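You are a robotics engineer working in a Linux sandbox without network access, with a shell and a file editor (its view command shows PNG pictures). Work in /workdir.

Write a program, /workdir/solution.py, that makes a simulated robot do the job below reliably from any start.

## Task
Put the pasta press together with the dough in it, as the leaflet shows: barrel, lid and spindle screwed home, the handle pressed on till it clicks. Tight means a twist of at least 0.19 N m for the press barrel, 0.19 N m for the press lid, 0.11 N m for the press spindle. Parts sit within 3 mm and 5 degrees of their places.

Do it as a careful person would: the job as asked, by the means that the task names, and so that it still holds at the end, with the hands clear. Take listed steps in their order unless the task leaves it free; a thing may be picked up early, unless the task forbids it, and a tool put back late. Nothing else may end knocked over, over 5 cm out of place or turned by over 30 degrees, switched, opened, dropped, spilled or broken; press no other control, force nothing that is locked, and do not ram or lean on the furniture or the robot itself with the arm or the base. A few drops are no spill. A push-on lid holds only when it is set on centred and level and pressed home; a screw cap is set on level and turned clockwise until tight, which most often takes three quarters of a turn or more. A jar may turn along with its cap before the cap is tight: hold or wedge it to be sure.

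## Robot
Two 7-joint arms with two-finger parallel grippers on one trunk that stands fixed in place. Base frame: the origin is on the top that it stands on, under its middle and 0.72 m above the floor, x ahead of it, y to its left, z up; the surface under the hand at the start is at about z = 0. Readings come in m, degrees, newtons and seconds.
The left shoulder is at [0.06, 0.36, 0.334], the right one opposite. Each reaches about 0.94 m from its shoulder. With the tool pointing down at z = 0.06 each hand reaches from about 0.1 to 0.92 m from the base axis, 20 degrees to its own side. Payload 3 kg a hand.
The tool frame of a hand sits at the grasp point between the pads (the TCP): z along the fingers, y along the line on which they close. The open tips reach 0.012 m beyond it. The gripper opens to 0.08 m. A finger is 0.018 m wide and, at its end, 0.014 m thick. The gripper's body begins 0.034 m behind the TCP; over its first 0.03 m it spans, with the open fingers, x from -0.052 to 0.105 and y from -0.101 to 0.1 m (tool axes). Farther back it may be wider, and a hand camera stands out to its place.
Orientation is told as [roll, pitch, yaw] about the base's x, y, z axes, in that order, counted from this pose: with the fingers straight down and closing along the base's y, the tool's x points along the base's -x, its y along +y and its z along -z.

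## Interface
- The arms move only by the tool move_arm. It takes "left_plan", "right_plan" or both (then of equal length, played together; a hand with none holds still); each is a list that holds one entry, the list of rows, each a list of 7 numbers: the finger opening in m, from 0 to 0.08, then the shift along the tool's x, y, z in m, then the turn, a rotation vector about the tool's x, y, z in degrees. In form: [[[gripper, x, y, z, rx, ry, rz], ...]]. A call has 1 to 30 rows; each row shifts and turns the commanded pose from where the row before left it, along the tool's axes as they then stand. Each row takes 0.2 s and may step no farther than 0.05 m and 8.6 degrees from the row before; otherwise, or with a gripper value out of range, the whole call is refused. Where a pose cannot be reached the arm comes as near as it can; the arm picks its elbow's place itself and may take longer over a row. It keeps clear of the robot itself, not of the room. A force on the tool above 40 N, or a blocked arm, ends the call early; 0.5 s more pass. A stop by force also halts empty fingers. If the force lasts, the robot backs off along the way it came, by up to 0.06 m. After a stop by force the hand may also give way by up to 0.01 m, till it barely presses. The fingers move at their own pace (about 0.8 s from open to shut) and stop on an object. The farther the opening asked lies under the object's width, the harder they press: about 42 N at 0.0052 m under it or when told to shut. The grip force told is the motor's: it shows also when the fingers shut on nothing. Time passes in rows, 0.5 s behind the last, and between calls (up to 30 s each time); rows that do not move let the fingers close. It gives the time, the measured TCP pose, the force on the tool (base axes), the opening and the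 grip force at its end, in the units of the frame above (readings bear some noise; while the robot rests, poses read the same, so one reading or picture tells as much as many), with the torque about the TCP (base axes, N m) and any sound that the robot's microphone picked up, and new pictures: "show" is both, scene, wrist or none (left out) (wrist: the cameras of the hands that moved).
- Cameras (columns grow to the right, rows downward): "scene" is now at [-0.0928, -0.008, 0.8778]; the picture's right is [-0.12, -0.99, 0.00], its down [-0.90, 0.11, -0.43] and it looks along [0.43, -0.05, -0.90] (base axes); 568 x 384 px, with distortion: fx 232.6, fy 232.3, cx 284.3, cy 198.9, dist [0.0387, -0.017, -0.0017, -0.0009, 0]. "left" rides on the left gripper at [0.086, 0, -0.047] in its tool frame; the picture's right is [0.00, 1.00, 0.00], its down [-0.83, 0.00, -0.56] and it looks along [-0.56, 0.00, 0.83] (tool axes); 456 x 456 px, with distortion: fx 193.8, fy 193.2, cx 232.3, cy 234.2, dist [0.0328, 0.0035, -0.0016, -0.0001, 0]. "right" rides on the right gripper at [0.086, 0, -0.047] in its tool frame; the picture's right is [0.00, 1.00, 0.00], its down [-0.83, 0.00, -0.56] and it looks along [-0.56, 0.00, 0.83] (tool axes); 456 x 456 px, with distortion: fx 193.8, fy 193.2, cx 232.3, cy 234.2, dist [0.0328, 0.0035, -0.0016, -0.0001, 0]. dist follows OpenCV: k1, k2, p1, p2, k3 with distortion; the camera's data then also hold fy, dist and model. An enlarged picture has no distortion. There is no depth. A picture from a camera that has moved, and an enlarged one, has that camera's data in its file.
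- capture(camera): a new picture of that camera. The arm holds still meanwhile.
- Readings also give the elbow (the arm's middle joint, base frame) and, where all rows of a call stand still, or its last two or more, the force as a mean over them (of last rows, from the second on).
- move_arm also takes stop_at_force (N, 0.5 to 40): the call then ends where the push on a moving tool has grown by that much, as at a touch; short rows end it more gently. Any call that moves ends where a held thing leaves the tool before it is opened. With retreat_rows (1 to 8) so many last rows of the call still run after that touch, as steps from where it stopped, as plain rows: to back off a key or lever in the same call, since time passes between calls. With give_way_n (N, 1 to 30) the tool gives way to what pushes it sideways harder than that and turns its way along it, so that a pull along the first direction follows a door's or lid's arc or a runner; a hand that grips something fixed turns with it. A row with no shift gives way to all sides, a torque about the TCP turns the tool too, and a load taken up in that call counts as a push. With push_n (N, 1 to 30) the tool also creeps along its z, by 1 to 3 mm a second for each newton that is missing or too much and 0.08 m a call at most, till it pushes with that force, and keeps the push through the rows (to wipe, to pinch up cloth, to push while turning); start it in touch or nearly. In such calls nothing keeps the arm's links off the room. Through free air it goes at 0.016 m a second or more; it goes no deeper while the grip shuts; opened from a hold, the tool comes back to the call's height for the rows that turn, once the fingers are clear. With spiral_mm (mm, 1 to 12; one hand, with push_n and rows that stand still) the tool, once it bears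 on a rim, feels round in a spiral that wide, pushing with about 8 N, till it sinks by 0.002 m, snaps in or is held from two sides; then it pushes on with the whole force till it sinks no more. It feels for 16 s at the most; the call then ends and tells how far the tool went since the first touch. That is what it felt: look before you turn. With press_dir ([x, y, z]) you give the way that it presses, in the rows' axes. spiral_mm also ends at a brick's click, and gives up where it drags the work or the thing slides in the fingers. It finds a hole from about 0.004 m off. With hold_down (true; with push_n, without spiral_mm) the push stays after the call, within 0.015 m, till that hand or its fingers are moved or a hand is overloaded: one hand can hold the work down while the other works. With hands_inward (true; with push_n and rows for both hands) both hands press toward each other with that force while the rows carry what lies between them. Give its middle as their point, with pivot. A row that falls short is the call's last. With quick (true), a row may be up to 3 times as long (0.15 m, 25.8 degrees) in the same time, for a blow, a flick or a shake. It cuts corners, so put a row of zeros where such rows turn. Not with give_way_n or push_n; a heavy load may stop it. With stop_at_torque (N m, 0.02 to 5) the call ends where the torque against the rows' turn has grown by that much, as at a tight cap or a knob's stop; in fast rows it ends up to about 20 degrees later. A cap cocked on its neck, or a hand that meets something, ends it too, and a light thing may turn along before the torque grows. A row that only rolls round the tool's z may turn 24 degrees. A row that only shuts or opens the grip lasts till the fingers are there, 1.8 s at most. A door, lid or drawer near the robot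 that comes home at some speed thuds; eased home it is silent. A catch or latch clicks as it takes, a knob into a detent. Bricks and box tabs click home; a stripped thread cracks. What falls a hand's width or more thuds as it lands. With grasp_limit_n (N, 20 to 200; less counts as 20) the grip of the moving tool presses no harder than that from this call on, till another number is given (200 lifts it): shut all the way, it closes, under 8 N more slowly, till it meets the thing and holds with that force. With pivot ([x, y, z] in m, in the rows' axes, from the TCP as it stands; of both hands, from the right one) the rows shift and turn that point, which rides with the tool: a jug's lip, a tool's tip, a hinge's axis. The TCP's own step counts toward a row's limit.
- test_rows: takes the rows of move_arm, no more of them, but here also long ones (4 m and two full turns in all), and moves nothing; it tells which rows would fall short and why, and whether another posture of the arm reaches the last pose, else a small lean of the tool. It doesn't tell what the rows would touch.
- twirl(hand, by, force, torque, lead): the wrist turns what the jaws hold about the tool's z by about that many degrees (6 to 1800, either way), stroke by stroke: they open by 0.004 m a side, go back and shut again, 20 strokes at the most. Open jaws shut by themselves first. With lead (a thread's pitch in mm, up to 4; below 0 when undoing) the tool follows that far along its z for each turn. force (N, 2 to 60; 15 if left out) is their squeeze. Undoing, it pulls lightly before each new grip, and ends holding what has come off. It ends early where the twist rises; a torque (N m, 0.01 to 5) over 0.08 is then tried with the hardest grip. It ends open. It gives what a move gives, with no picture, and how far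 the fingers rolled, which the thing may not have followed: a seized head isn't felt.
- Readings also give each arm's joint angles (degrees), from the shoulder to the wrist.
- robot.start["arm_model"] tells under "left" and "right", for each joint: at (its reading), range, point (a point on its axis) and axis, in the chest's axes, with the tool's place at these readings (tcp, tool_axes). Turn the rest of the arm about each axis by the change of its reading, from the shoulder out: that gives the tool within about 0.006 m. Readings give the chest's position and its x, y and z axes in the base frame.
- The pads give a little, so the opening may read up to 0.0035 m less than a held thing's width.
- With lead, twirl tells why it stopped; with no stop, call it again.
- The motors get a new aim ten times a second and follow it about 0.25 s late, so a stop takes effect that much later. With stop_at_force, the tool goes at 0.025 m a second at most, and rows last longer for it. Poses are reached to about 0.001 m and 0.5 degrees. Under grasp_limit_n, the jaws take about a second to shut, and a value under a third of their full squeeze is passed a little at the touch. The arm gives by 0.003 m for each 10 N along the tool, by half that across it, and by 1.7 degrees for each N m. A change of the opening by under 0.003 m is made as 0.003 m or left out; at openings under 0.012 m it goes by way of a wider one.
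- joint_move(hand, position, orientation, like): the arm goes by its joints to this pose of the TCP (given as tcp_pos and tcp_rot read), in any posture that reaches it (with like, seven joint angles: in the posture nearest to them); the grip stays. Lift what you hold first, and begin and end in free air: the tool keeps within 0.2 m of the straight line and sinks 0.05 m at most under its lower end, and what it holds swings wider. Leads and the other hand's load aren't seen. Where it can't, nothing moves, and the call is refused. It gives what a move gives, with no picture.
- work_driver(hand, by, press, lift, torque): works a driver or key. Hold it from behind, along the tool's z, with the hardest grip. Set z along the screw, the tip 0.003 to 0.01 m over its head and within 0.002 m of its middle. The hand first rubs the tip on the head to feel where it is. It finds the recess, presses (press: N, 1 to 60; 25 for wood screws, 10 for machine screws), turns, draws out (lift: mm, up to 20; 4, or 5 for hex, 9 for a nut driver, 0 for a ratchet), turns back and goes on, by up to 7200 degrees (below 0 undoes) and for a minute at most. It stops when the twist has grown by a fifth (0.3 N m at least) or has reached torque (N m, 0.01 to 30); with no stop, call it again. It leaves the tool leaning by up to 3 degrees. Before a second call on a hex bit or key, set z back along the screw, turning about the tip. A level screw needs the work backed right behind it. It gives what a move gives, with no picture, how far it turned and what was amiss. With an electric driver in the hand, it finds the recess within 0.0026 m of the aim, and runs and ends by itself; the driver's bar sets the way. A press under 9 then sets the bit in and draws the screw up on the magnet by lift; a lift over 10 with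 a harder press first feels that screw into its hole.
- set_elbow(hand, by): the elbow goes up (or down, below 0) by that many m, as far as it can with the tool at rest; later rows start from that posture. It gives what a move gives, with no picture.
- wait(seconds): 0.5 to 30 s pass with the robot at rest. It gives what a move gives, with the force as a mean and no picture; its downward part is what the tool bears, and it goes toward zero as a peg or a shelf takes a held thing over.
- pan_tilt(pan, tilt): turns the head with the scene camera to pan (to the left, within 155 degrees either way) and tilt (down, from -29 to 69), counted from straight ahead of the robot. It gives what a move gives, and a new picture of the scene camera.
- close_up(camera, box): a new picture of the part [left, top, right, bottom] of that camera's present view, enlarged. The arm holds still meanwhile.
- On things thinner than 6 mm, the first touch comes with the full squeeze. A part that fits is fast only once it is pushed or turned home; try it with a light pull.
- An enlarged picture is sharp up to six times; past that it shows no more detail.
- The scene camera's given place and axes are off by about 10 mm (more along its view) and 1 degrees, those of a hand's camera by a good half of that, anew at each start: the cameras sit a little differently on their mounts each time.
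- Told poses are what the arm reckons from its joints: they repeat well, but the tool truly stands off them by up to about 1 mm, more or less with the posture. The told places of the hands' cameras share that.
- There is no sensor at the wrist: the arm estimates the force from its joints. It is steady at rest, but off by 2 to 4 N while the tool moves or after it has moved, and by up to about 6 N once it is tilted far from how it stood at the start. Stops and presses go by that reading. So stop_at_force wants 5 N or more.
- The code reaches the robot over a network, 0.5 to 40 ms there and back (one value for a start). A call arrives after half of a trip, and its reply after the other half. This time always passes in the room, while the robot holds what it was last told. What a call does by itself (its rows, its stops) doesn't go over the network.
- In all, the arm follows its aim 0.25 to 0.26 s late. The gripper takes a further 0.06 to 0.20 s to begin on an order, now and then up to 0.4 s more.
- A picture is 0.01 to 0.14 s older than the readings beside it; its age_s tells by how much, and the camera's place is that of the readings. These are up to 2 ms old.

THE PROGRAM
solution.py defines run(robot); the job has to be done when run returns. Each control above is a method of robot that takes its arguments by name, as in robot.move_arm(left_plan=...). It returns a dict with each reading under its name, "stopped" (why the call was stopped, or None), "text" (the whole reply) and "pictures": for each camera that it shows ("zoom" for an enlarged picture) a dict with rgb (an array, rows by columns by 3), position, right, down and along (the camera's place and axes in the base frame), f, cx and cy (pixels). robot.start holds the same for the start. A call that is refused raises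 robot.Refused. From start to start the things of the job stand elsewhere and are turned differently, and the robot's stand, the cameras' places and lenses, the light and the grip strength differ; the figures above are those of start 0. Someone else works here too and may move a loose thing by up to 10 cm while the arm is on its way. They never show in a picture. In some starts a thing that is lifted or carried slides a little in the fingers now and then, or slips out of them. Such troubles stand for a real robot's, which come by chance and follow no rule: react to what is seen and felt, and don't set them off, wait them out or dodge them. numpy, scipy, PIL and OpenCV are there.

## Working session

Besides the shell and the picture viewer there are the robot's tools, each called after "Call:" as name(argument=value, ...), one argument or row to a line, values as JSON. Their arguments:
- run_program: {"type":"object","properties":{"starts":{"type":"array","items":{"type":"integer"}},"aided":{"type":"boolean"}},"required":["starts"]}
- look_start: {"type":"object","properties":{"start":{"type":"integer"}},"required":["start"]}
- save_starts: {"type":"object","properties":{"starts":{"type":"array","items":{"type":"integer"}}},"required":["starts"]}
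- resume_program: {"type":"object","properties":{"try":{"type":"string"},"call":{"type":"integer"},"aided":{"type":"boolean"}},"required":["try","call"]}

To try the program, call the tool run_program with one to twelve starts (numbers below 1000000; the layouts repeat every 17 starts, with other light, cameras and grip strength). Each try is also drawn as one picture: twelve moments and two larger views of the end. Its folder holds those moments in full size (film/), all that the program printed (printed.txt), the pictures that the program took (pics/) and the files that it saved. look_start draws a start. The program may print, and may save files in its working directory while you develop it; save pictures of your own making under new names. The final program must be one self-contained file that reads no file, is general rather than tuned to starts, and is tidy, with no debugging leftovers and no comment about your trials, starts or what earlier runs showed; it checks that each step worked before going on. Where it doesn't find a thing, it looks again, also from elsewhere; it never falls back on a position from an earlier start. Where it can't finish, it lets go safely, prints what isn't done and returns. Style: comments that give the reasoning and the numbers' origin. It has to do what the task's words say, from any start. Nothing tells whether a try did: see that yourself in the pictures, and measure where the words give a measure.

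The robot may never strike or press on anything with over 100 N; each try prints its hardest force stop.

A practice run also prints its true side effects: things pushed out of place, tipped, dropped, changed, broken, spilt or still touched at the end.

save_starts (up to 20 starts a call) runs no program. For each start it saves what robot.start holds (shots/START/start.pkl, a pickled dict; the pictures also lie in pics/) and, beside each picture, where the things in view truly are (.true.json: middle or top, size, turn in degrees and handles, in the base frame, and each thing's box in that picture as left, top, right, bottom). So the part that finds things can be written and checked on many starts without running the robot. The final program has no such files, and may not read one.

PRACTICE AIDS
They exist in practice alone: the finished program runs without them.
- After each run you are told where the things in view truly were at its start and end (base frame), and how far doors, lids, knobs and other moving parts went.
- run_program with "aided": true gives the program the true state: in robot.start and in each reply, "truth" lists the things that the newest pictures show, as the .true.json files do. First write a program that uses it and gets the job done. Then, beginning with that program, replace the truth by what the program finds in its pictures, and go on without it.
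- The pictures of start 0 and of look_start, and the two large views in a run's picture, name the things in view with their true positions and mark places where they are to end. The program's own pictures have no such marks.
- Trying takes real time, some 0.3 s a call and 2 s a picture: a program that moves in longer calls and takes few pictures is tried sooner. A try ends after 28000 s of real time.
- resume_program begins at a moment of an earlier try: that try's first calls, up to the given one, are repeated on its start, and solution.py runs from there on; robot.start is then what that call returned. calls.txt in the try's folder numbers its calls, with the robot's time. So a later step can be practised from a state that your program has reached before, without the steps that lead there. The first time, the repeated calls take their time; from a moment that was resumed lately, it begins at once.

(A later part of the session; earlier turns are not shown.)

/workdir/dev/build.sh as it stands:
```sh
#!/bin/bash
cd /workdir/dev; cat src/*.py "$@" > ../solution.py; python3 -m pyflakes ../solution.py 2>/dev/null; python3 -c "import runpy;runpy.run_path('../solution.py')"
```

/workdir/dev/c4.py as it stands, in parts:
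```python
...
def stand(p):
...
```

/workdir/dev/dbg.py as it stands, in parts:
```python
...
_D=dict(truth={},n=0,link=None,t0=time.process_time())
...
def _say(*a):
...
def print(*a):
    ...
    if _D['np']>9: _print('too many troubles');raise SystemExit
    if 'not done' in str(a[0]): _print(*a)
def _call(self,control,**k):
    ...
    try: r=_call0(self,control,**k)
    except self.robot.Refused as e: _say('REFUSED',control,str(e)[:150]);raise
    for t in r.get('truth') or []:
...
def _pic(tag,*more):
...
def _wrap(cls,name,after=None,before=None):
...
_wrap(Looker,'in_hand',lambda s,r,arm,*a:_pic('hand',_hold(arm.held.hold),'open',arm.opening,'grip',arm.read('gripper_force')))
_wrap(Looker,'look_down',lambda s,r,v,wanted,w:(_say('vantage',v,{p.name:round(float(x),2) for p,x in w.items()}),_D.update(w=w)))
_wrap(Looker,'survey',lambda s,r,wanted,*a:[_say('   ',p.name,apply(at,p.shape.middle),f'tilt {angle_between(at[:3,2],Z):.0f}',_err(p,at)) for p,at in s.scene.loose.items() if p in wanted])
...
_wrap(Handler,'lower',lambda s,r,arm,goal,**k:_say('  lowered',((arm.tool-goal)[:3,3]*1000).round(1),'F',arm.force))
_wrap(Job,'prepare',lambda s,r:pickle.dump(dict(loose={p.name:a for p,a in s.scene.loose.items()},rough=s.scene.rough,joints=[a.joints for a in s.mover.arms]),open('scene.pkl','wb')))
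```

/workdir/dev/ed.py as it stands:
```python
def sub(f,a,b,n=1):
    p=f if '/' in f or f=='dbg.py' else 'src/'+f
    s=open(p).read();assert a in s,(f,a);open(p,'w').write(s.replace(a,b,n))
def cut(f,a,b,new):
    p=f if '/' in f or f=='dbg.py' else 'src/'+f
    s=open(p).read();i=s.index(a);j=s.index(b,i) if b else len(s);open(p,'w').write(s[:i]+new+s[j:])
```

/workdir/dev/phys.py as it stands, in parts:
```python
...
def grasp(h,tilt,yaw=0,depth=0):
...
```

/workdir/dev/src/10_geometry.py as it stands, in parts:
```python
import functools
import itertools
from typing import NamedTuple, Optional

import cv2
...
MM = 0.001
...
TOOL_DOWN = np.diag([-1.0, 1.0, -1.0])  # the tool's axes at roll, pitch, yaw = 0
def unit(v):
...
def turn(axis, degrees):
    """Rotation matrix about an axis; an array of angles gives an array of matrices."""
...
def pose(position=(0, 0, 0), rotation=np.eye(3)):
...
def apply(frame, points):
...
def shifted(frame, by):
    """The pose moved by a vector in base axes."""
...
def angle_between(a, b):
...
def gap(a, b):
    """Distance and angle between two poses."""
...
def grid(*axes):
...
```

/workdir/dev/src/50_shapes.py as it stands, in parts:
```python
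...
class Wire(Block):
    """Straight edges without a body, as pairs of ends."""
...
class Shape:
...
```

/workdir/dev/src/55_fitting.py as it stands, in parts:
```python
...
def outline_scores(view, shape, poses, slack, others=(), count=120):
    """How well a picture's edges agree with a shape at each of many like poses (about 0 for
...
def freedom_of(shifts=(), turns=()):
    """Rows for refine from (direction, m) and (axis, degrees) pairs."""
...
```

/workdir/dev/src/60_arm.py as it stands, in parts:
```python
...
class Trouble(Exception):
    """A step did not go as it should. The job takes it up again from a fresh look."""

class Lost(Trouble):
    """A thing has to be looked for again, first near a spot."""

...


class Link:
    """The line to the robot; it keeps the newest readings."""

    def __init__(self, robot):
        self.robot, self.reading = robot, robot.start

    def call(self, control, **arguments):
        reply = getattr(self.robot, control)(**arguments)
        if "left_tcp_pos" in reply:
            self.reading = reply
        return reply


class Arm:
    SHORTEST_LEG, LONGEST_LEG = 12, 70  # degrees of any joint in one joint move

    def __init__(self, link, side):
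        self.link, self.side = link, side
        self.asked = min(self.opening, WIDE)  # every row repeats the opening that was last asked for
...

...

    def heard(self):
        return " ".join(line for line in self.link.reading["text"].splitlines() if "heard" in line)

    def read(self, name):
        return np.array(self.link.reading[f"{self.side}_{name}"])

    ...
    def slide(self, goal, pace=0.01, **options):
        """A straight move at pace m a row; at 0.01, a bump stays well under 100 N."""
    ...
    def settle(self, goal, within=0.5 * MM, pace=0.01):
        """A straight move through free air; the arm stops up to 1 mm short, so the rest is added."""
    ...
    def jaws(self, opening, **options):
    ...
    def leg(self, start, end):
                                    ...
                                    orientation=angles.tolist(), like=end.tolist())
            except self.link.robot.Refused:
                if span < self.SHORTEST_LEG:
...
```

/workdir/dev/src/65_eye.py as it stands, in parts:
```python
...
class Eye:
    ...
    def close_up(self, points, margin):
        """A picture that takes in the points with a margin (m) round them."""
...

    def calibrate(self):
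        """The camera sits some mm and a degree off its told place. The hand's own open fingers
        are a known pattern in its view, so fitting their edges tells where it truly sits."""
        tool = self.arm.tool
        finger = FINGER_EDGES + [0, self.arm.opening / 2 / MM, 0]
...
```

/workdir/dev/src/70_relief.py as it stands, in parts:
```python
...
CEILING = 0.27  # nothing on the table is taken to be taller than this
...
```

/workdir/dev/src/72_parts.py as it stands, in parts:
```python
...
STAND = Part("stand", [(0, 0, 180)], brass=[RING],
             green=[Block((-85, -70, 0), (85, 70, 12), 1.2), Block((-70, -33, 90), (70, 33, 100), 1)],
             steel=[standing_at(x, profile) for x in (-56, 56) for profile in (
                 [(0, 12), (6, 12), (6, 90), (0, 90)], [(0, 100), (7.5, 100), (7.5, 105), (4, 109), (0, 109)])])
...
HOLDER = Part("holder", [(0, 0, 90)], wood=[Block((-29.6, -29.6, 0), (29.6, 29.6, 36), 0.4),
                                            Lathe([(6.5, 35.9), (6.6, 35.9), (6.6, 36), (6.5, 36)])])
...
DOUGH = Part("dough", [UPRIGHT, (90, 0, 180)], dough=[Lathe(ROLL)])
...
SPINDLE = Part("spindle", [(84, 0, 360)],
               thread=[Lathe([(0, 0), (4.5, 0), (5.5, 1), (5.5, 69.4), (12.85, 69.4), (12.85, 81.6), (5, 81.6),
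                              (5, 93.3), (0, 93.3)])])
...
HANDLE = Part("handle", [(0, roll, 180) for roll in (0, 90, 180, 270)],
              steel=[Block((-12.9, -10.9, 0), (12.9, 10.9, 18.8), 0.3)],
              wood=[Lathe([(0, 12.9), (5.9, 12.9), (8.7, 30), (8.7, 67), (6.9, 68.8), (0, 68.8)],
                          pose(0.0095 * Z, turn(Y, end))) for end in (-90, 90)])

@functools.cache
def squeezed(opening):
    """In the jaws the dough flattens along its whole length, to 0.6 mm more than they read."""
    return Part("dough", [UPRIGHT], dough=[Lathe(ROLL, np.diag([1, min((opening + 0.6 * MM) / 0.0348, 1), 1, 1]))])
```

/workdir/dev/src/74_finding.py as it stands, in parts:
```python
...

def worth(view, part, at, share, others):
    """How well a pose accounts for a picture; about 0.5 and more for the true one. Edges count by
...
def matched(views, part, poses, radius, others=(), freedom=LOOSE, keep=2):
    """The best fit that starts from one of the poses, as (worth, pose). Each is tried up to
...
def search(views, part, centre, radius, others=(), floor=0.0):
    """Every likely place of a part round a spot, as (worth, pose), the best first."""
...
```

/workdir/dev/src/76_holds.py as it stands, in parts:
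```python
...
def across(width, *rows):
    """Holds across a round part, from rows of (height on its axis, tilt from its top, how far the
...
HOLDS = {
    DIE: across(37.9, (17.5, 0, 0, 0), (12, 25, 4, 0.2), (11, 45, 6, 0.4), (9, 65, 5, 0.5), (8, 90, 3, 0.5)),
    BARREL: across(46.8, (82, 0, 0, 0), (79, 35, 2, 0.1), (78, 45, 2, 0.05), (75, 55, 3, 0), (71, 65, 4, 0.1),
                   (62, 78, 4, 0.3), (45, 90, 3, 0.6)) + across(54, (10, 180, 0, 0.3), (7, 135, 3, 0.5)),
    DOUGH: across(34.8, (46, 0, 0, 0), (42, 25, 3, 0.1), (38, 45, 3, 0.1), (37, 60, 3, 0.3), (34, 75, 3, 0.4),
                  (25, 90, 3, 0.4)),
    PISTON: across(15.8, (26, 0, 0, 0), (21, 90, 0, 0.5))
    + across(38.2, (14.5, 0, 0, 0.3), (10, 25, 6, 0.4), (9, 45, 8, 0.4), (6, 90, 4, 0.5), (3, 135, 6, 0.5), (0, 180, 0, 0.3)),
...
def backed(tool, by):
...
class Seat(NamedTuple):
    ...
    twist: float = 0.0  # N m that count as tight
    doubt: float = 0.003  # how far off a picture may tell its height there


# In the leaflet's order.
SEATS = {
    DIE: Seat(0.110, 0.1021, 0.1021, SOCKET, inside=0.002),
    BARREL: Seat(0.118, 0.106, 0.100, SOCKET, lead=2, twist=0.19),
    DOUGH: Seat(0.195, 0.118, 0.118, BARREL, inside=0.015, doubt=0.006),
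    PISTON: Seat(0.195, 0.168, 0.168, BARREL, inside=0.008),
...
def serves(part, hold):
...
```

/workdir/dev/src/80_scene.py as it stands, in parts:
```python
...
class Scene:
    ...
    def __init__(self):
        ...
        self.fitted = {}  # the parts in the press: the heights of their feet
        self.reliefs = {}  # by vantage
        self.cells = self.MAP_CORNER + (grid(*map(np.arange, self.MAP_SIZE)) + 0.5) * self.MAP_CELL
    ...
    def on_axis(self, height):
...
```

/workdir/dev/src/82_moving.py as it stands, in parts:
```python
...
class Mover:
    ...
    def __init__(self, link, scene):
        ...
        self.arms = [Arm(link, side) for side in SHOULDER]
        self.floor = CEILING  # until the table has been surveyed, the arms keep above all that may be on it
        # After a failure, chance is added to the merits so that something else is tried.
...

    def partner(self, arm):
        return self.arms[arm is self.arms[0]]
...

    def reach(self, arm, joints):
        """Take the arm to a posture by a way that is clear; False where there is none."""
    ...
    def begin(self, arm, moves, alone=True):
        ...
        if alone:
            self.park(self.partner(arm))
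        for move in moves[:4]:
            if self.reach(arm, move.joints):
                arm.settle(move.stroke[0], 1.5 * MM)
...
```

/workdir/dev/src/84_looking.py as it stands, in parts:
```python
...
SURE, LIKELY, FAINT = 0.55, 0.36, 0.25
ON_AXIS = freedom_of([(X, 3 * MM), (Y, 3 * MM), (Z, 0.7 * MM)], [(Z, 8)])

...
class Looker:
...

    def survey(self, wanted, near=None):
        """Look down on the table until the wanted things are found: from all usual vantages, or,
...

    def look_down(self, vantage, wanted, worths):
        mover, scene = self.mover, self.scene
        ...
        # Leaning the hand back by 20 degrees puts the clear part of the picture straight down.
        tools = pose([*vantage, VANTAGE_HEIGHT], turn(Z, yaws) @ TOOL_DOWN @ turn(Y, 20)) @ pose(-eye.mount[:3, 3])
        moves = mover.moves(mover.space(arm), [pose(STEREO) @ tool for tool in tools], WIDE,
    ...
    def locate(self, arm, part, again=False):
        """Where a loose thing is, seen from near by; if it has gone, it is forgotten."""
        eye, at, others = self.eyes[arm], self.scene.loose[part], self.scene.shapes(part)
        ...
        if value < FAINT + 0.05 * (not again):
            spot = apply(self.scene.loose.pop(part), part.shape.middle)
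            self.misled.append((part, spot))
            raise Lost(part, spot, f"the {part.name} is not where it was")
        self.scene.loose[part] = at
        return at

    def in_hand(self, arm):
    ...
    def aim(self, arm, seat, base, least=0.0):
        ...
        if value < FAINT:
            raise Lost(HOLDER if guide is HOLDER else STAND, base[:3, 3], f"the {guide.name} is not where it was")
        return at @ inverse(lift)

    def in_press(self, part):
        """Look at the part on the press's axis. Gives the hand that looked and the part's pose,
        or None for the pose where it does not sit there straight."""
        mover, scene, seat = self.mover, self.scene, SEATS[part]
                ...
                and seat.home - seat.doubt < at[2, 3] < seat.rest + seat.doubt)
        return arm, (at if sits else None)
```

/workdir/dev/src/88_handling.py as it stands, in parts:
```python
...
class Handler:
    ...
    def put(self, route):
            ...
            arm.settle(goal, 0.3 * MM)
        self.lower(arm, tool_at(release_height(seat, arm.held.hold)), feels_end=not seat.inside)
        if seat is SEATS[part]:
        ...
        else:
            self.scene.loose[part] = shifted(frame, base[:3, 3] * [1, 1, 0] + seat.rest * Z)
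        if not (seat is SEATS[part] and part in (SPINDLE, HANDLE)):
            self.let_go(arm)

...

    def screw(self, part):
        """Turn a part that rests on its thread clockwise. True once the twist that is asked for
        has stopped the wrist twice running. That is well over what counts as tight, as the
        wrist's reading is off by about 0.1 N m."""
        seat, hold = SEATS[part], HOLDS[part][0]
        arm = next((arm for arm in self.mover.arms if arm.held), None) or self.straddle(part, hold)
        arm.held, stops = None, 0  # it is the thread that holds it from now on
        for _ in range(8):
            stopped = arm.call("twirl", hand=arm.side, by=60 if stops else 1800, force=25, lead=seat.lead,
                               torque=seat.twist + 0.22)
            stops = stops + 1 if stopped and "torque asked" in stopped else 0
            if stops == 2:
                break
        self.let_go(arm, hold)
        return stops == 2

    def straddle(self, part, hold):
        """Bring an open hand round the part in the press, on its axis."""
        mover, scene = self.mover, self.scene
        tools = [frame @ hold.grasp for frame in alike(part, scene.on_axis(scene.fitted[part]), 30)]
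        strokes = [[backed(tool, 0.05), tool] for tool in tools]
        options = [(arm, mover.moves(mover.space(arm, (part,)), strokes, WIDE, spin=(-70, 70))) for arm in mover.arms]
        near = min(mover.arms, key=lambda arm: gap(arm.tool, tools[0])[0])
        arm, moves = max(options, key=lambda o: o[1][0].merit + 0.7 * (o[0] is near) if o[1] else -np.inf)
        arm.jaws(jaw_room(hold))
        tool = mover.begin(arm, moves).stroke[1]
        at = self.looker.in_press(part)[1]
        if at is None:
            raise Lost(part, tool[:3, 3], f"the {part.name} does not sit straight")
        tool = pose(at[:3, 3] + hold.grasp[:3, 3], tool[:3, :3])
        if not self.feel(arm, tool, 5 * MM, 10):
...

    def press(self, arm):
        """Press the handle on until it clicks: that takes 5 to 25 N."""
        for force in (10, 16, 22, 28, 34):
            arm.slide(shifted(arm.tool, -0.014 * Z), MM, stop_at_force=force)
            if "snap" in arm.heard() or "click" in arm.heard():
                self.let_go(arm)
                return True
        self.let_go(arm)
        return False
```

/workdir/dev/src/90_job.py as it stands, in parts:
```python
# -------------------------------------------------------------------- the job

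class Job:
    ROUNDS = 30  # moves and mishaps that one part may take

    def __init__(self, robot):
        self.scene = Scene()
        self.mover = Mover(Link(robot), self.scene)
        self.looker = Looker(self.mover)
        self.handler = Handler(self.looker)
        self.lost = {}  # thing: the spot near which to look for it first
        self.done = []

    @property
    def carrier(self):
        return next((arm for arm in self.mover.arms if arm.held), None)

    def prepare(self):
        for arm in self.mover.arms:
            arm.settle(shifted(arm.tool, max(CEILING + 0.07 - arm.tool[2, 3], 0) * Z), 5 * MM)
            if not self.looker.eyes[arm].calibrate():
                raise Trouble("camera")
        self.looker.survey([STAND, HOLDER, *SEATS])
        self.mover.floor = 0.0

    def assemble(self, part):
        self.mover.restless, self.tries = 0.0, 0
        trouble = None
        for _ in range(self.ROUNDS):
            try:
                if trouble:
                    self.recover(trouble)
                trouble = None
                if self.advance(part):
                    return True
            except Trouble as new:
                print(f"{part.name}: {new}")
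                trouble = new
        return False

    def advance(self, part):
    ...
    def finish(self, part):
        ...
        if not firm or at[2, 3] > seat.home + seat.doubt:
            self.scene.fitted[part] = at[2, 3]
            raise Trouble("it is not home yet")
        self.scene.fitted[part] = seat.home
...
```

```bash
cd /workdir/dev; cat src/55_fitting.py; sed -n 1,125p src/40_camera.py
```

```text
# ------------------------------------------------- fitting shapes to pictures

def edge_strength(view, pixels, normals, offsets, blur):
    """How much of an edge there is (0 to 1) at offsets along each point's normal."""
    along = normals[:, ::-1] * [1, -1]
    spots = pixels[:, None] + offsets[:, None] * normals[:, None]
    half = max(blur, 1.0) * normals[:, None]
    step = np.mean([view.colours(spots + aside + half, blur) - view.colours(spots + aside - half, blur)
                    for aside in np.array([-1.5, 0, 1.5])[:, None, None, None] * blur * along[:, None]], 0)
    return 1.5 * np.linalg.norm(step, axis=-1) / np.sqrt(3) / edge_step(view.colours(spots, blur))


def in_sight(view, points, others=()):
    """Which points are hidden neither by the camera's own hand nor by the other things?"""
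    seen = view.shows(view.project(points))
    for shape, at in [*others, *view.own]:
        back = inverse(at)
        seen[seen] = ~shape.hides(apply(back, points[seen]), apply(back, view.eye))
    return seen


def edges_in(view, shape, at, step, others=()):
    """A shape's edge points that a picture shows: in the base frame, as pixels with their
    normals, and with their weights (an outline is surer to show than a crease)."""
    points, directions, outline = shape.edges(apply(inverse(at), view.eye), step)
    points, directions = apply(at, points), directions @ at[:3, :3].T
    pixels = view.project(points)
    along = view.project(points + 0.1 * MM * directions) - pixels
    seen = in_sight(view, points, others)
    seen &= np.linalg.norm(along, axis=1) * view.pixel_size(apply(at, shape.middle)) > 0.02 * MM
    return points[seen], pixels[seen], unit(along[seen])[:, ::-1] * [1, -1], np.where(outline[seen], 1.0, 0.4)


def edge_peaks(view, pixels, normals, reach, blur):
    """The edges within reach (pixels) along each normal: their offsets and worth, (n, m) each."""
    spacing = max(blur, 1.0) / 2
    offsets = np.arange(-int(reach / spacing) - 1, int(reach / spacing) + 2) * spacing
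    strength = edge_strength(view, pixels, normals, offsets, blur)
    before, middle, after = strength[:, :-2], strength[:, 1:-1], strength[:, 2:]
    peak = (middle > before) & (middle >= after)
    exact = (before - after) / np.minimum(before - 2 * middle + after, -1e-6) / 2
    return offsets[1:-1] + spacing * np.clip(exact, -0.5, 0.5), saturated(middle) * peak


def pulled(offsets, worth, expected, spread):
    """Where the edges near the expected offsets draw each point, and how firmly (0 to 1)."""
    share = worth * np.exp(-0.5 * ((offsets - expected[:, None]) / spread) ** 2)
    total = share.sum(1)
    return (share * offsets).sum(1) / np.maximum(total, 1e-9), total / (total + 0.25)


def outline_scores(view, shape, poses, slack, others=(), count=120):
    """How well a picture's edges agree with a shape at each of many like poses (about 0 for
    none, up to 1), forgiving errors of slack m. The first pose settles which edges show."""
    size = view.pixel_size(apply(poses[0], shape.middle))
    points, _, normals, weights = edges_in(view, shape, poses[0], max(shape.reach / 14, 2 * size), others)
    if len(points) < 8:
        return np.zeros(len(poses))
    some = np.linspace(0, len(points) - 1, min(count, len(points))).astype(int)
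    pixels = view.project(apply(poses, apply(inverse(poses[0]), points[some])))
    x, y = normals[some].T
    agreement = sampled(view.edge_field(slack / size), pixels) * np.c_[x * x - y * y, 2 * x * y]
    return (agreement.sum(-1) * view.shows(pixels)) @ weights[some] / weights[some].sum()


def twisted(at, middle, six):
    """The pose moved by a shift and a small turn about a point, both in base axes."""
    return pose(middle) @ nudge(six) @ pose(-middle) @ at


def refine(views, shape, at, freedom, reach, others=()):
    """Draw a shape's edges onto the pictures' from up to reach m off. Each row of freedom is a
    motion (shift, turn about the shape's middle) of the size that is to be expected.
    Gives the pose and the share of its edges that the pictures then bear out."""
    moved = np.zeros(len(freedom))
    middle = apply(at, shape.middle)
    sizes = [view.pixel_size(middle) for view in views]
    least = 2.5 * min(sizes)
    for span in np.geomspace(max(reach, least), least, max(int(np.log2(max(reach / least, 1)) + 2.5), 2)):
        found = []
        for view, size in zip(views, sizes):
            points, pixels, normals, weights = edges_in(view, shape, at, max(shape.reach / 30, 2 * size), others)
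            if len(points) >= 6:
                far = max(span / size, 2.5)
                slopes = np.array([((view.project(points + 0.01 * (f[:3] + np.cross(f[3:], points - middle)))
                                     - pixels) * normals).sum(1) / 0.01 for f in freedom]).T
                found.append((*edge_peaks(view, pixels, normals, far, max(0.7, far / 6)), slopes, weights, far, size))
        if not found:
            return at, 0.0
        # Neighbouring points err alike: all of them together count as 40 measurements.
        each = 40 / sum(len(f[0]) for f in found)
        step = np.zeros(len(freedom))
        for narrowing in np.geomspace(2, 5, 6):
            matrix, pull = np.eye(len(freedom)), -moved
            for offsets, worth, slopes, weights, far, _ in found:
                spread = max(far / narrowing, 0.7)
                target, firm = pulled(offsets, worth, slopes @ step, spread)
                weighted = slopes.T * weights * firm * each / spread ** 2
                matrix, pull = matrix + weighted @ slopes, pull + weighted @ target
            step = np.linalg.solve(matrix, pull)
        at, moved = twisted(at, middle, step @ freedom), moved + step
        middle = apply(at, shape.middle)
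    borne = [(worth * (np.abs(offsets - (slopes @ step)[:, None]) < max(1.2, 0.25 * MM / size))).max(1) @ weights
             for offsets, worth, slopes, weights, _, size in found]
    return at, float(sum(borne) / sum(f[3].sum() for f in found))


def freedom_of(shifts=(), turns=()):
    """Rows for refine from (direction, m) and (axis, degrees) pairs."""
    return np.array([[*(d * np.asarray(v)), 0, 0, 0] for v, d in shifts]
                    + [[0, 0, 0, *(np.radians(d) * np.asarray(v))] for v, d in turns])


# ------------------------------------------------------------------- cameras

# In the plane of View.chroma, with the grey table at the origin: hue and how far it may be off
# (degrees), least and greatest distance from grey.
COLOURS = {"green": (140, 30, 0.16, 2), "brass": (71, 10, 0.62, 3), "bronze": (52, 9, 0.55, 2),
           "dough": (78, 14, 0.2, 0.7), "blue": (226, 25, 0.25, 3), "wood": (34, 12, 0.2, 0.8),
           "steel": (0, 360, -1, 0.2), "thread": (0, 360, -1, 0.18)}


class View:
    """A picture with its camera's pose (x right, y down, z along the view) and lens, and the
    robot's own parts that stand in it, as (shape, pose)."""

    def __init__(self, picture, camera, own=(), cast=(0, 0)):
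        self.rgb = np.asarray(picture["rgb"])
        self.camera, self.own, self.cast = camera, own, cast
        self.f = np.array([picture["f"], picture.get("fy", picture["f"])])
        self.centre = np.array([picture["cx"], picture["cy"]])
        self.dist = np.array(picture.get("dist", np.zeros(5)))
        self.size = np.array(self.rgb.shape[1::-1])
        self.eye = camera[:3, 3]
        self.kept = {}

    def project(self, points):
        """Pixels of points in the base frame, by OpenCV's lens model; far off for what lies behind."""
        local = (np.asarray(points) - self.eye) @ self.camera[:3, :3]
        flat = local[..., :2] / np.maximum(local[..., 2:], 1e-4)
        if self.dist.any():
            k1, k2, p1, p2, k3 = self.dist
            x, y = flat[..., 0], flat[..., 1]
            square = np.minimum(x * x + y * y, 3)  # the polynomial folds back outside the picture
            flat = (flat * (1 + square * (k1 + square * (k2 + square * k3)))[..., None]
                    + np.stack([2 * p1 * x * y + p2 * (square + 2 * x * x),
                                2 * p2 * x * y + p1 * (square + 2 * y * y)], -1) * (square < 3)[..., None])
        return np.clip(flat * self.f + self.centre, -1e4, 1e4)

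    def rays(self, pixels):
        """Directions in which the pixels look, in the base frame."""
        flat = cv2.undistortPoints(((pixels - self.centre) / self.f)[:, None], np.eye(3), self.dist)[:, 0]
        return unit(np.c_[flat, np.ones(len(flat))]) @ self.camera[:3, :3].T

    def shows(self, pixels, border=2):
        return ((pixels >= border) & (pixels <= self.size - 1 - border)).all(-1)

    def pixel_size(self, point):
        """Metres that one pixel covers at a point."""
        return max((point - self.eye) @ self.camera[:3, 2], 0.02) / self.f[0]

    def smoothed(self, blur):
        blur = round(blur * 2) / 2 if blur > 1 else 0.7
        if blur not in self.kept:
            self.kept[blur] = cv2.GaussianBlur(self.rgb.astype(np.float32), (0, 0), blur)
        return self.kept[blur]

    def colours(self, pixels, blur=0.7):
        """Colours at pixel positions, from the picture smoothed by blur pixels."""
        return sampled(self.smoothed(blur), pixels)

    def edge_field(self, slack):
        """At each pixel, how much of an edge lies within slack pixels (0 to 1), times the cosine
        and sine of twice its direction: light on dark and dark on light then count alike."""
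        slack = max(round(slack * 2) / 2, 1)
        if ("edges", slack) not in self.kept:
            blur = max(0.7, slack / 2)
            gx, gy = (cv2.Sobel(self.smoothed(blur), -1, *d) / 8 for d in ((1, 0), (0, 1)))
            doubled = np.dstack([(gx * gx - gy * gy).mean(2), (2 * gx * gy).mean(2)])
            strength = np.sqrt((gx * gx + gy * gy).mean(2))
            field = doubled * (saturated(3 * max(blur, 1) * strength / edge_step(self.smoothed(blur)))
                               / (strength ** 2 + 1e-6))[..., None]
            self.kept["edges", slack] = cv2.GaussianBlur(field, (0, 0), slack / 2)
        return self.kept["edges", slack]

    def chroma(self, blur):
        """Logarithms of red to green and of green to blue: they do not change with the light's strength."""
        return -np.diff(np.log(self.smoothed(blur) + 3), axis=-1)

    def paint(self, colour):
        """How much each pixel looks like a colour of COLOURS, from 0 to 1."""
        if colour not in self.kept:
            a, b = np.moveaxis(self.chroma(0.7) - np.float32(self.cast), -1, 0)
            hue, spread, least, most = COLOURS[colour]
            off = np.abs((np.degrees(np.arctan2(b, a)) - hue + 180) % 360 - 180)
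            depth = np.hypot(a, b)
            like = ramp(spread - off, 6) * ramp(depth - least, 0.1) * ramp(most - depth, 0.1)
            if colour == "thread":  # grey as the table is, but it glints where the table is plain
                light = np.log(self.smoothed(0.7)[..., 1] + 10)
                blur = np.clip(0.003 / self.pixel_size(self.eye * [1, 1, 0]), 1.3, 12)
                swing = cv2.GaussianBlur(np.abs(light - cv2.GaussianBlur(light, (0, 0), blur)), (0, 0), blur / 2)
                like = like * ramp(swing - 0.05, 0.06)
            if colour in ("brass", "bronze"):  # where metal mirrors the lamp, its colour is burnt out
                like = np.maximum(like, 0.6 * ramp(self.smoothed(0.7)[..., 0] - 235, 20))
            self.kept[colour] = like.astype(np.float32)
        return self.kept[colour]


def edge_step(colours):
    """A step of so many grey levels counts as half an edge; the top's marbling stays under it."""
    return 4.5 + 0.07 * colours.mean(-1)


def ramp(value, width):
    return np.clip(0.5 + value / width, 0, 1)


def sampled(image, pixels):
    flat = np.asarray(pixels, np.float32).reshape(-1, 2)
    rows = np.resize(flat, (len(flat) // 1000 + 1, 1000, 2))  # remap wants a picture of modest width
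    found = cv2.remap(image, rows, None, cv2.INTER_LINEAR, borderMode=cv2.BORDER_REPLICATE)
    return found.reshape((-1,) + image.shape[2:])[:len(flat)].reshape(np.shape(pixels)[:-1] + image.shape[2:])


def saturated(strength):
    return strength ** 2 / (1 + strength ** 2)


def told_camera(picture):
    axes = np.array([picture["right"], picture["down"], picture["along"]]).T
    return pose(picture["position"], Rotation.from_matrix(axes).as_matrix())


def told_tool(reading, side):
    rotation = Rotation.from_euler("xyz", reading[side + "_tcp_rot"], degrees=True).as_matrix()
    return pose(reading[side + "_tcp_pos"], rotation @ TOOL_DOWN)
```

```bash
cd /workdir/dev; cat > e.py <<'EOF'
from ed import *
sub('76_holds.py','across(15.8, (26, 0, 0, 0), (21, 90, 0, 0.5))','across(15.8, (26, 0, 0, 0), (24, 25, 4.5, 0.3), (22.5, 45, 7, 0.5), (21, 90, 0, 0.5))')
# link: refusals are troubles, sounds are kept
sub('60_arm.py','''class Lost(Trouble):''','''class Refusal(Trouble):
    """The robot did not take a call."""


class Lost(Trouble):''')
cut('60_arm.py','class Link:','class Arm:','''class Link:
    """The line to the robot; it keeps the newest readings, and counts the clicks heard."""

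    def __init__(self, robot):
        self.robot, self.reading, self.clicks = robot, robot.start, 0

    def call(self, control, **arguments):
        try:
            reply = getattr(self.robot, control)(**arguments)
        except self.robot.Refused as refusal:
            raise Refusal(f"{control} was refused: {refusal}") from refusal
        if "left_tcp_pos" in reply:
            self.reading = reply
            self.clicks += bool(re.search("heard.*(snap|click)", reply["text"]))
        return reply


''')
cut('60_arm.py','    def heard(self):','    def read(self','')
sub('60_arm.py','except self.link.robot.Refused:','except Refusal:')
sub('10_geometry.py','import itertools\n','import itertools\nimport re\n')
sub('dbg.py','except self.robot.Refused as e','except Refusal as e')
# calibration from several places
cut('65_eye.py','    def calibrate(self):','        tool = self.arm.tool','''    def calibrate(self):
        """The camera sits some mm and a degree off its told place. The hand's own open fingers
        are a known pattern in its view, so fitting their edges tells where it truly sits."""
''')
# mover
sub('82_moving.py','''        self.floor = CEILING''','''        self.active = None  # the arm that set out last
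        self.floor = CEILING''')
sub('82_moving.py','''            self.park(self.partner(arm))
        for move''','''            self.park(self.partner(arm))
        self.active = arm
        for move''')
# survey
cut('84_looking.py','    def survey(self','    def look_down','''    def calibrate(self, arm):
        """With the hand above all that may be on the table; where the fingers do not stand out
        against what lies below them, again from a little aside."""
        start = shifted(arm.tool, max(CEILING + 0.07 - arm.tool[2, 3], 0) * Z)
        for aside in 0.06 * np.array([0 * X, -X, X, Y, -Y]):
            arm.settle(shifted(start, aside), 5 * MM)
            if self.eyes[arm].calibrate():
                return
        raise Trouble(f"the {arm.side} camera cannot make out its fingers")

    def survey(self, wanted, near=None):
        """Look down on the table until the wanted things are found: from all usual vantages, or,
        given a spot, from the nearest first. After troubles, the vantages are varied."""
        vantages = VANTAGES + MORE_VANTAGES
        if near is not None:
            vantages.sort(key=lambda v: np.hypot(*(v - near[:2])) + 0.25 * (v in MORE_VANTAGES))
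        worths, vary = {}, min(self.mover.restless / 8, 0.07)
        for part in wanted:
            self.scene.loose.pop(part, None)
        for count, vantage in enumerate(vantages, 1):
            self.look_down(vantage, self.mover.chance.uniform(-vary, vary, 2), wanted, worths)
            enough = SURE if count < len(VANTAGES) else LIKELY + 0.05
            if (near is not None or count >= len(VANTAGES)) and all(worths.get(p, 0) > enough for p in wanted):
                break

''')
sub('84_looking.py','def look_down(self, vantage, wanted, worths):','def look_down(self, vantage, aside, wanted, worths):')
sub('84_looking.py','tools = pose([*vantage, VANTAGE_HEIGHT], turn','tools = pose([*(vantage + aside), VANTAGE_HEIGHT], turn')
sub('dbg.py',"lambda s,r,v,wanted,w:","lambda s,r,v,aside,wanted,w:")
sub('84_looking.py','''        """Look at the part on the press's axis. Gives the hand that looked and the part's pose,
        or None for the pose where it does not sit there straight."""''','''        """Look at the part on the press's axis. Gives its pose, or None unless it sits there straight."""''')
sub('84_looking.py','return arm, (at if sits else None)','return at if sits else None')
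sub('84_looking.py','''            raise Lost(HOLDER if guide is HOLDER else STAND, base[:3, 3], f"the {guide.name} is not where it was")''',
'''            raise Lost(HOLDER if guide is HOLDER else STAND, base[:3, 3], f"the {guide.name} is not where it was")''')
sub('84_looking.py','spot = apply(self.scene.loose.pop(part), part.shape.middle)','spot = apply(self.scene.loose[part], part.shape.middle)')
sub('84_looking.py','"""Where a loose thing is, seen from near by; if it has gone, it is forgotten."""','"""Where a loose thing is, seen from near by."""')
# handler
sub('88_handling.py','at = self.looker.in_press(part)[1]','at = self.looker.in_press(part)')
cut('88_handling.py','    def screw(self, part):','    def straddle','''    def screw(self, part):
        """Turn a part that rests on its thread clockwise, until the twist that is asked for has
        stopped the wrist twice running. That is well over what counts as tight, as the wrist's
        reading is off by about 0.1 N m. Gives the turns made, or None if it does not get tight."""
        seat, hold = SEATS[part], HOLDS[part][0]
        arm = self.mover.carrier or self.straddle(part, hold)
        arm.held, stops, turns = None, 0, 0.0  # it is the thread that holds it from now on
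        for _ in range(8):
            stopped = arm.call("twirl", hand=arm.side, by=60 if stops else 1800, force=25, lead=seat.lead,
                               torque=seat.twist + 0.22)
            turns += abs(arm.link.reading["fingers rolled"]) / 360
            stops = stops + 1 if stopped and "torque asked" in stopped else 0
            if stops == 2 or not stops and turns > seat.turns + 2:
                break
        self.let_go(arm, hold)
        return turns if stops == 2 else None

    def unscrew(self, part):
        """Take off a part that has not run down its thread."""
        seat, hold = SEATS[part], HOLDS[part][0]
        arm = self.straddle(part, hold)
        for _ in range(4):
            arm.call("twirl", hand=arm.side, by=-1800, force=25, lead=-seat.lead, torque=1.0)
            if arm.gripping:
                self.grip(arm, part, hold)
                del self.scene.fitted[part]
                return
        self.let_go(arm, hold)

''')
sub('88_handling.py','''        tool = pose(at[:3, 3] + hold.grasp[:3, 3], tool[:3, :3])''','''        scene.fitted[part] = at[2, 3]
        tool = pose(at[:3, 3] + hold.grasp[:3, 3], tool[:3, :3])''')
cut('88_handling.py','    def press(self, arm):',None,'''    def press(self, arm):
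        """Press the handle on until it clicks, which takes 5 to 25 N."""
        for force in (10, 16, 22, 28, 34):
            if not arm.link.clicks:
                arm.slide(shifted(arm.tool, -0.014 * Z), MM, stop_at_force=force)
        if not arm.link.clicks:
            del self.scene.fitted[HANDLE]
            raise Trouble("it does not click")
        self.let_go(arm)


''')
sub('88_handling.py','''        self.lower(arm, tool_at(release''','''        arm.link.clicks = 0
        self.lower(arm, tool_at(release''')
sub('76_holds.py','''height there

''','''height there

    @property
    def turns(self):
        return (self.rest - self.home) / (self.lead * MM)

''')
sub('82_moving.py','''    def partner(self, arm):''','''    @property
    def carrier(self):
        return next((arm for arm in self.arms if arm.held), None)

    def partner(self, arm):''')
open('src/90_job.py','w').write('''# -------------------------------------------------------------------- the job

class Job:
    ROUNDS = 24  # moves and mishaps that one part may take
    SEARCHES = 3  # of the whole table for one thing, in vain

    def __init__(self, robot):
        self.scene = Scene()
        self.mover = Mover(Link(robot), self.scene)
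        self.looker = Looker(self.mover)
        self.handler = Handler(self.looker)
        self.to_do = list(SEATS)
        self.last_seen = {}  # of things that were lost: the spot near which to look first
        self.tries = 0  # to put the part down out of its present hold

    def work(self):
        for arm in self.mover.arms:
            self.looker.calibrate(arm)
        self.looker.survey([STAND, HOLDER, *SEATS])
        self.mover.floor = 0.0
        while self.to_do:
            self.mover.restless = 0.0
            if not self.persist(self.advance, self.to_do[0], self.ROUNDS):
                return
            self.to_do.pop(0)

    def persist(self, step, part, rounds):
        """Repeat a step until it says that it is through, with a fresh start after each trouble."""
        trouble = None
        for _ in range(rounds):
            try:
                if trouble:
                    trouble = None
                    self.withdraw()
                if step(part):
                    return True
            except Trouble as new:
                print(f"{part.name}: {new}")
                trouble = new
                self.mover.restless += 0.15
                if isinstance(trouble, Lost):
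                    self.last_seen[trouble.part] = trouble.spot
                    self.scene.loose.pop(trouble.part, None)
                    self.scene.fitted.pop(trouble.part, None)
        return False

    def withdraw(self):
        """Lift the hand out of whatever it was at."""
        arm = self.mover.carrier or self.mover.active
        if arm and arm.tool[2, 3] < 0.34:
            arm.slide(shifted(arm.tool, LIFT * Z), 5 * MM, stop_at_force=12)

    def advance(self, part):
        """Do the next thing that the part needs, as things now stand. True once it is home."""
        scene, handler, arm = self.scene, self.handler, self.mover.carrier
        if STAND not in scene.loose:
            self.find(STAND)
        elif part in scene.fitted:
            return self.finish(part)
        elif arm:
            route = Router(self.mover, part).next(arm, self.tries < 3)
            if not route.moves:
                raise Trouble("there is no place to put it")
            self.tries = 0 if route.taker else self.tries + 1
            (handler.hand_over if route.taker else handler.put)(route)
        elif part not in scene.loose:
            self.find(part)
        else:
            route = Router(self.mover, part).first()
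            if not route.moves:
                raise Lost(part, scene.loose[part][:3, 3], "no hand can take it")
            self.tries = 0
            handler.take(part, route)
        return False

    def find(self, thing):
        """A part that was lost over the press may well have fallen into its place."""
        scene, spot = self.scene, self.last_seen.get(thing)
        over_press = thing is not STAND and spot is not None and np.hypot(*(spot - scene.on_axis(0)[:3, 3])[:2]) < 0.05
        for _ in range(self.SEARCHES):
            at = self.looker.in_press(thing) if over_press else None
            if at is not None:
                scene.fitted[thing] = at[2, 3]
                return
            self.looker.survey([thing], spot)
            if thing in scene.loose:
                return
            self.mover.restless += 0.3
        raise Hopeless(f"the {thing.name} is nowhere to be seen")

    def finish(self, part):
        """Screw or press a part that rests in its place, and see that it is home."""
        seat, handler = SEATS[part], self.handler
        turns = handler.screw(part) if seat.lead else None
        if part is HANDLE:
            handler.press(self.mover.carrier or handler.regrip(part))
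        # Getting tight after just the thread's length is the surest sign; else the camera tells.
        if turns is None or abs(turns - seat.turns) > 0.7:
            at = self.looker.in_press(part)
            if at is None:
                raise Lost(part, self.scene.on_axis(0)[:3, 3], "it does not sit in its place")
            if seat.lead and (turns is None or at[2, 3] > seat.home + seat.doubt):
                handler.unscrew(part)
                raise Trouble("it has not run down its thread")
        self.scene.fitted[part] = seat.home
        return True

    def set_down(self, part):
        arm = self.mover.carrier
        route = Router(self.mover, part).lay_down(arm, arm.held.hold) if arm else Route()
        if route.moves:
            self.handler.put(route)
        return not self.mover.carrier

    def leave(self):
        """Empty hands, clear of the table."""
        if self.mover.carrier:
            self.persist(self.set_down, self.mover.carrier.held.part, 4)
        for arm in self.mover.arms:
            with contextlib.suppress(Trouble):
                if arm.held:  # no bare place was within reach: it goes onto what lies below
                    self.handler.feel(arm, shifted(arm.tool, -arm.tool[2, 3] * Z), 4 * MM)
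                    self.handler.let_go(arm)
                self.mover.park(arm)


def run(robot):
    job = Job(robot)
    try:
        job.work()
    except (Trouble, Hopeless) as why:
        print(f"Stopped: {why}.")
    finally:
        job.leave()
        print("Not done: " + ", ".join(part.name for part in job.to_do) if job.to_do else "The press is together.")
''')
sub('60_arm.py','''class Refusal(Trouble):''','''class Hopeless(Exception):
    """Trying again would not help."""


class Refusal(Trouble):''')
sub('10_geometry.py','import functools\n','import contextlib\nimport functools\n')
EOF
python3 e.py; sed -n '/def straddle/,/def press/p' src/88_handling.py; grep -n "CEILING" src/*.py | head -3
```

```text
    def straddle(self, part, hold):
        """Bring an open hand round the part in the press, on its axis."""
        mover, scene = self.mover, self.scene
        tools = [frame @ hold.grasp for frame in alike(part, scene.on_axis(scene.fitted[part]), 30)]
        strokes = [[backed(tool, 0.05), tool] for tool in tools]
        options = [(arm, mover.moves(mover.space(arm, (part,)), strokes, WIDE, spin=(-70, 70))) for arm in mover.arms]
        near = min(mover.arms, key=lambda arm: gap(arm.tool, tools[0])[0])
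        arm, moves = max(options, key=lambda o: o[1][0].merit + 0.7 * (o[0] is near) if o[1] else -np.inf)
        arm.jaws(jaw_room(hold))
        tool = mover.begin(arm, moves).stroke[1]
        at = self.looker.in_press(part)
        if at is None:
            raise Lost(part, tool[:3, 3], f"the {part.name} does not sit straight")
        scene.fitted[part] = at[2, 3]
        tool = pose(at[:3, 3] + hold.grasp[:3, 3], tool[:3, :3])
        if not self.feel(arm, tool, 5 * MM, 10):
            raise Trouble(f"the fingers met something on the way to the {part.name}")
        arm.settle(tool)
        return arm

    def press(self, arm):
src/70_relief.py:3:CEILING = 0.27  # nothing on the table is taken to be taller than this
src/70_relief.py:21:    heights = middle.eye[2] - 1 / np.linspace(1 / (middle.eye[2] + 0.03), 1 / (middle.eye[2] - CEILING), 80)
src/80_scene.py:62:        heights.flat[~self.seen & (self.cells[:, 0] > 0.45)] = CEILING
```

```bash
cd /workdir/dev; cat > e.py <<'EOF'
from ed import *
cut('84_looking.py','    def in_press(self, part):',None,'''    def overlook(self, tools):
        """Bring a hand to the best of the poses, by preference the one that is out already."""
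        mover = self.mover
        arm, moves = mover.either(lambda arm: mover.moves(mover.space(arm), np.array(tools)[:, None], WIDE))
        mover.begin(arm, moves)
        return arm

    def in_press(self, part, arm=None):
        """Look at the part on the press's axis, from where the arm is if one is named. Gives the
        part's pose, or None unless it sits there straight."""
        scene, seat = self.scene, SEATS[part]
        if not arm:
            top = scene.on_axis(max(seat.rest + part.shape.bounds[1, 2], seat.mouth))
            # The dough lies deep in the barrel, so the camera has to be nearly over it.
            lean = TOOL_DOWN @ turn(Y, 22 * (part is DOUGH))
            tools = backed(top @ pose(rotation=turn(Z, np.arange(0, 360, 30)) @ lean), 0.07)
            arm = self.mover.active
            if gap(tools[0], arm.tool)[0] > 0.04 and part is not DOUGH or min(gap(t, arm.tool)[1] for t in tools) > 18:
                arm = self.overlook(tools)
        starts = [scene.on_axis(height) for height in {seat.rest, seat.home}]
        view = self.eyes[arm].close_up(corners(part, starts[0]), 0.012)
        if part is HANDLE:
            starts = [starts[0] @ pose(rotation=turn(Z, a)) for a in range(0, 180, 5)]
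        freedom = freedom_of([(X, 2 * MM), (Y, 2 * MM), (Z, 3 * MM)], [(X, 2), (Y, 2), (Z, 5)])
        value, at = matched([view], part, starts, 0.004, scene.shapes(part), freedom)
        astray = np.hypot(*(at[:2, 3] - scene.loose[STAND][:2, 3]))
        sits = (value > FAINT and astray < 4 * MM and angle_between(at[:3, 2], Z) < 5
                and seat.home - seat.doubt < at[2, 3] < seat.rest + seat.doubt)
        return at if sits else None

    def find_hole(self):
        """The handle's outline does not tell on which of its four faces it lies. It is looked at
        from both sides; where no face shows the hole, that is underneath."""
        scene = self.scene
        at, signs = scene.loose[HANDLE], [(HOLE_SHOWS, -Z)]
        for side in (1, -1):
            spot, toward = apply(at, HANDLE.shape.middle), side * unit(np.cross(Z, at[:3, 0]))
            headings = np.degrees(np.arctan2(toward[1], toward[0])) + np.array([0, 20, -20])
            # Between the open fingers, the camera sees a thing 0.12 m ahead and as far below.
            tools = [pose(spot, turn(Z, heading)) @ pose((-0.12, 0, 0.12) * np.array(far), TOOL_DOWN @ turn(Y, lean))
                     @ pose(-self.eyes[self.mover.active].mount[:3, 3])
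                     for heading in headings for far in (1, 1.6) for lean in (0, -20)]
            with contextlib.suppress(Trouble):
                view = self.eyes[self.overlook(tools)].close_up(corners(HANDLE, at), 0.01)
                at = matched([view], HANDLE, rolls(at), 0.006, scene.shapes(HANDLE), keep=4)[1]
                signs += [(hole_sign(view, roll), -roll[:3, 2]) for roll in rolls(at)]
        scene.hole = max(signs, key=lambda sign: sign[0])[1]
''')
sub('84_looking.py','''            if gap(tools[0], arm.tool)[0] > 0.04 and part is not DOUGH or min(gap(t, arm.tool)[1] for t in tools) > 18:''',
'''            if not any(distance < 0.04 and angle < 18 for distance, angle in (gap(t, arm.tool) for t in tools)):''')
sub('84_looking.py','''ON_AXIS =''','''HOLE_SHOWS = 0.9
ON_AXIS =''')
sub('84_looking.py','''        self.scene.loose[part] = at
        return at
''','''        if part is HANDLE:
            at = facing(at, self.scene.hole)
        self.scene.loose[part] = at
        return at
''')
sub('74_finding.py','''def worth(view''','''def rolls(at):
    """The handle in the same place, with each of its four faces down in turn."""
    return at @ pose(HANDLE.shape.middle, turn(X, np.arange(0, 360, 90))) @ pose(-HANDLE.shape.middle)


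def facing(at, way):
    """The handle in the same place, rolled so that its hole faces that way."""
    return max(rolls(at), key=lambda roll: -roll[:3, 2] @ way)


def hole_sign(view, at):
    """How plainly the face that would bear the handle's hole shows one."""
    if unit(view.eye - at[:3, 3]) @ -at[:3, 2] < 0.4:
        return 0.0
    aside = np.arange(-2, 2.1, 0.5) * MM
    return float(outline_scores(view, HOLE, at @ pose(grid(aside, aside, [0])), 0.4 * MM).max())


def worth(view''')
sub('72_parts.py','''

@functools.cache''','''HOLE = Shape(Wire([[turn(Z, a) @ (4.8, y, 0) for y in (-4, 4)] for a in range(0, 360, 90)]))


@functools.cache''')
sub('80_scene.py','''        self.reliefs = {}''','''        self.hole = None  # which way the hole in the handle faces, once that has been looked at
        self.reliefs = {}''')
sub('82_moving.py','''    def reach(self''','''    def either(self, moves_of):
        """The arm with the better moves, and those; the one that is out already saves time."""
        options = [(arm, moves_of(arm)) for arm in self.arms]
        return max(options, key=lambda o: o[1][0].merit + 0.7 * (o[0] is self.active) if o[1] else -np.inf)

    def reach(self''')
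cut('88_handling.py','        options = [(arm, mover.moves','        arm.jaws(jaw_room(hold))\n        tool = mover.begin','''        arm, moves = mover.either(lambda arm: mover.moves(mover.space(arm, (part,)), strokes, WIDE, spin=(-70, 70)))
''')
sub('88_handling.py','at = self.looker.in_press(part)','at = self.looker.in_press(part, arm)')
cut('88_handling.py','    def press(self, arm):',None,'''    def press(self, arm):
        """Press the handle on until it clicks, which takes 5 to 25 N."""
        for force in (10, 16, 22, 28, 34):
            if not arm.link.clicks:
                arm.slide(shifted(arm.tool, -0.014 * Z), MM, stop_at_force=force)
        if not arm.link.clicks:
            del self.scene.fitted[HANDLE]
            raise Trouble("it does not click")
        self.let_go(arm)


''')
sub('90_job.py','''        if part is HANDLE:
            handler.press(self.mover.carrier or handler.regrip(part))
        # Getting tight after just the thread's length is the surest sign; else the camera tells.
        if turns is None or abs(turns - seat.turns) > 0.7:''','''        # The click, and getting tight after just the thread's length, are the surest signs; else the camera tells.
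        if part is HANDLE:
            handler.press(self.mover.carrier)
        elif turns is None or abs(turns - seat.turns) > 0.7:''')
sub('90_job.py','''            if at is not None:
                scene.fitted[thing] = at[2, 3]
                return
            self.looker.survey([thing], spot)
            if thing in scene.loose:
                return''','''            if at is None:
                self.looker.survey([thing], spot)
            elif thing is HANDLE:  # it cannot be pressed home from a hold that is not known
                scene.loose[thing] = at
            else:
                scene.fitted[thing] = at[2, 3]
            if thing in scene.loose or thing in scene.fitted:
                return''')
sub('90_job.py','''            self.find(part)
        else:''','''            self.find(part)
        elif part is HANDLE and scene.hole is None:
            self.looker.find_hole()
        else:''')
sub('90_job.py','''                    self.scene.fitted.pop(trouble.part, None)
''','''                    self.scene.fitted.pop(trouble.part, None)
                    self.scene.hole = None
''')
sub('84_looking.py','''        scene.hole = max(signs, key=lambda sign: sign[0])[1]
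''','''        scene.hole = max(signs, key=lambda sign: sign[0])[1]
        scene.loose[HANDLE] = facing(scene.loose[HANDLE], scene.hole)
''')
sub('88_handling.py','''            self.scene.loose[part] = shifted(frame, base[:3, 3] * [1, 1, 0] + seat.rest * Z)
''','''            self.scene.loose[part] = shifted(frame, base[:3, 3] * [1, 1, 0] + seat.rest * Z)
            self.scene.hole = -frame[:3, 2] if part is HANDLE else None
''')
sub('dbg.py',"_wrap(Job,'prepare',lambda s,r:pickle.dump(dict(loose={p.name:a for p,a in s.scene.loose.items()},rough=s.scene.rough,joints=[a.joints for a in s.mover.arms]),open('scene.pkl','wb')))",
'''def _scene(s,name): pickle.dump(dict(loose={p.name:a for p,a in s.scene.loose.items()},fitted={p.name:a for p,a in s.scene.fitted.items()},rough=s.scene.rough,joints=[a.joints for a in s.mover.arms]),open(name+'.pkl','wb'))
_wrap(Looker,'survey',lambda s,r,wanted,*a:len(wanted)>1 and _scene(s,'scene'))
_hs0=hole_sign
def hole_sign(view,at):
    r=_hs0(view,at)
    if r:
        if _D.get('hv') is not view: _D['hv']=view;_pic('hole')
        _say('    hole sign',(-at[:3,2]).round(1),round(r,2))
    return r
_wrap(Handler,'screw',lambda s,r,p:_say('SCREWED',p.name,r))
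_wrap(Job,'leave',lambda s,r:_say('END',[p.name for p in s.to_do]))
''')
sub('dbg.py',"if 'not done' in str(a[0]): _print(*a)","if str(a[0]).startswith(('Not done','Stopped','The press')): _print(*a)")
EOF
python3 e.py; sed -n '/^class Wire/,/^def line/p' src/50_shapes.py
cat > x2.py <<'EOF'


def run(robot):
    job=Job(robot);m,sc,L,H=job.mover,job.scene,job.looker,job.handler
    for arm in m.arms: L.calibrate(arm)
    L.survey([STAND,HOLDER,*SEATS]);m.floor=0.0
    sc.fitted[SPINDLE]=0.194;sc.loose.pop(SPINDLE)
    def get(part):
        if m.carrier: return True
        job.advance(part)
    k=int(abs(robot.start['left_tcp_pos'][0]*1e4))%3
    for rep in range(2):
        _D['np']=0
        job.persist(get,HANDLE,10);arm=m.carrier
        spot=sc.spots(HANDLE)[0]
        _say('DROP',spot[:3,3])
        tools=[spot@pose(.115*Z,turn(Z,y)@turn(X,s*(85+10*k))@TOOL_DOWN) for y in range(0,360,30) for s in(1,-1)]
        m.begin(arm,m.moves(m.space(arm,load=load_balls(arm.held)),np.array(tools)[:,None],WIDE))
        arm.held=None;arm.jaws(WIDE);job.last_seen[HANDLE]=spot[:3,3];sc.hole=None
        job.find(HANDLE);L.find_hole()
        t=_D['truth'][HANDLE];_say('TRUTH',t)
        sc.hole=-Z if t['tilt']<30 else Z if t['tilt']>150 else unit(np.cross(Z,sc.loose[HANDLE][:3,0]))
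        sc.loose[HANDLE]=facing(sc.loose[HANDLE],sc.hole)
        if t['tilt']>30: break
    def upright(part):
        if m.carrier and serves(part,m.carrier.held.hold): return True
        job.advance(part)
    job.persist(upright,HANDLE,10)
    job.leave()
EOF
./build.sh dbg.py x2.py
```

```text
class Wire(Block):
    """Straight edges without a body, as pairs of ends."""

    def __init__(self, ends, frame=np.eye(4)):
        super().__init__(np.min(ends, (0, 1)), np.max(ends, (0, 1)), frame=frame)
        self.ends = np.array(ends) * MM

    def holds(self, points):
        return np.zeros(points.shape[:-1], bool)

    def edges(self, eye, step):
        return [line(a, b, int(np.linalg.norm(b - a) / step) + 1, True) for a, b in self.ends]


def line(start, end, count, outline):
```

```bash
cd /workdir/dev; python3 - <<'EOF'
from ed import *
sub('90_job.py','''        if part is HANDLE:
            handler.press(self.mover.carrier)
        elif turns is None or abs(turns - seat.turns) > 0.7:''','''        if part is HANDLE and self.mover.carrier:
            handler.press(self.mover.carrier)
        elif turns is None or abs(turns - seat.turns) > 0.7:''')
EOF
./build.sh dbg.py x2.py
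```

```text
(no output)
```

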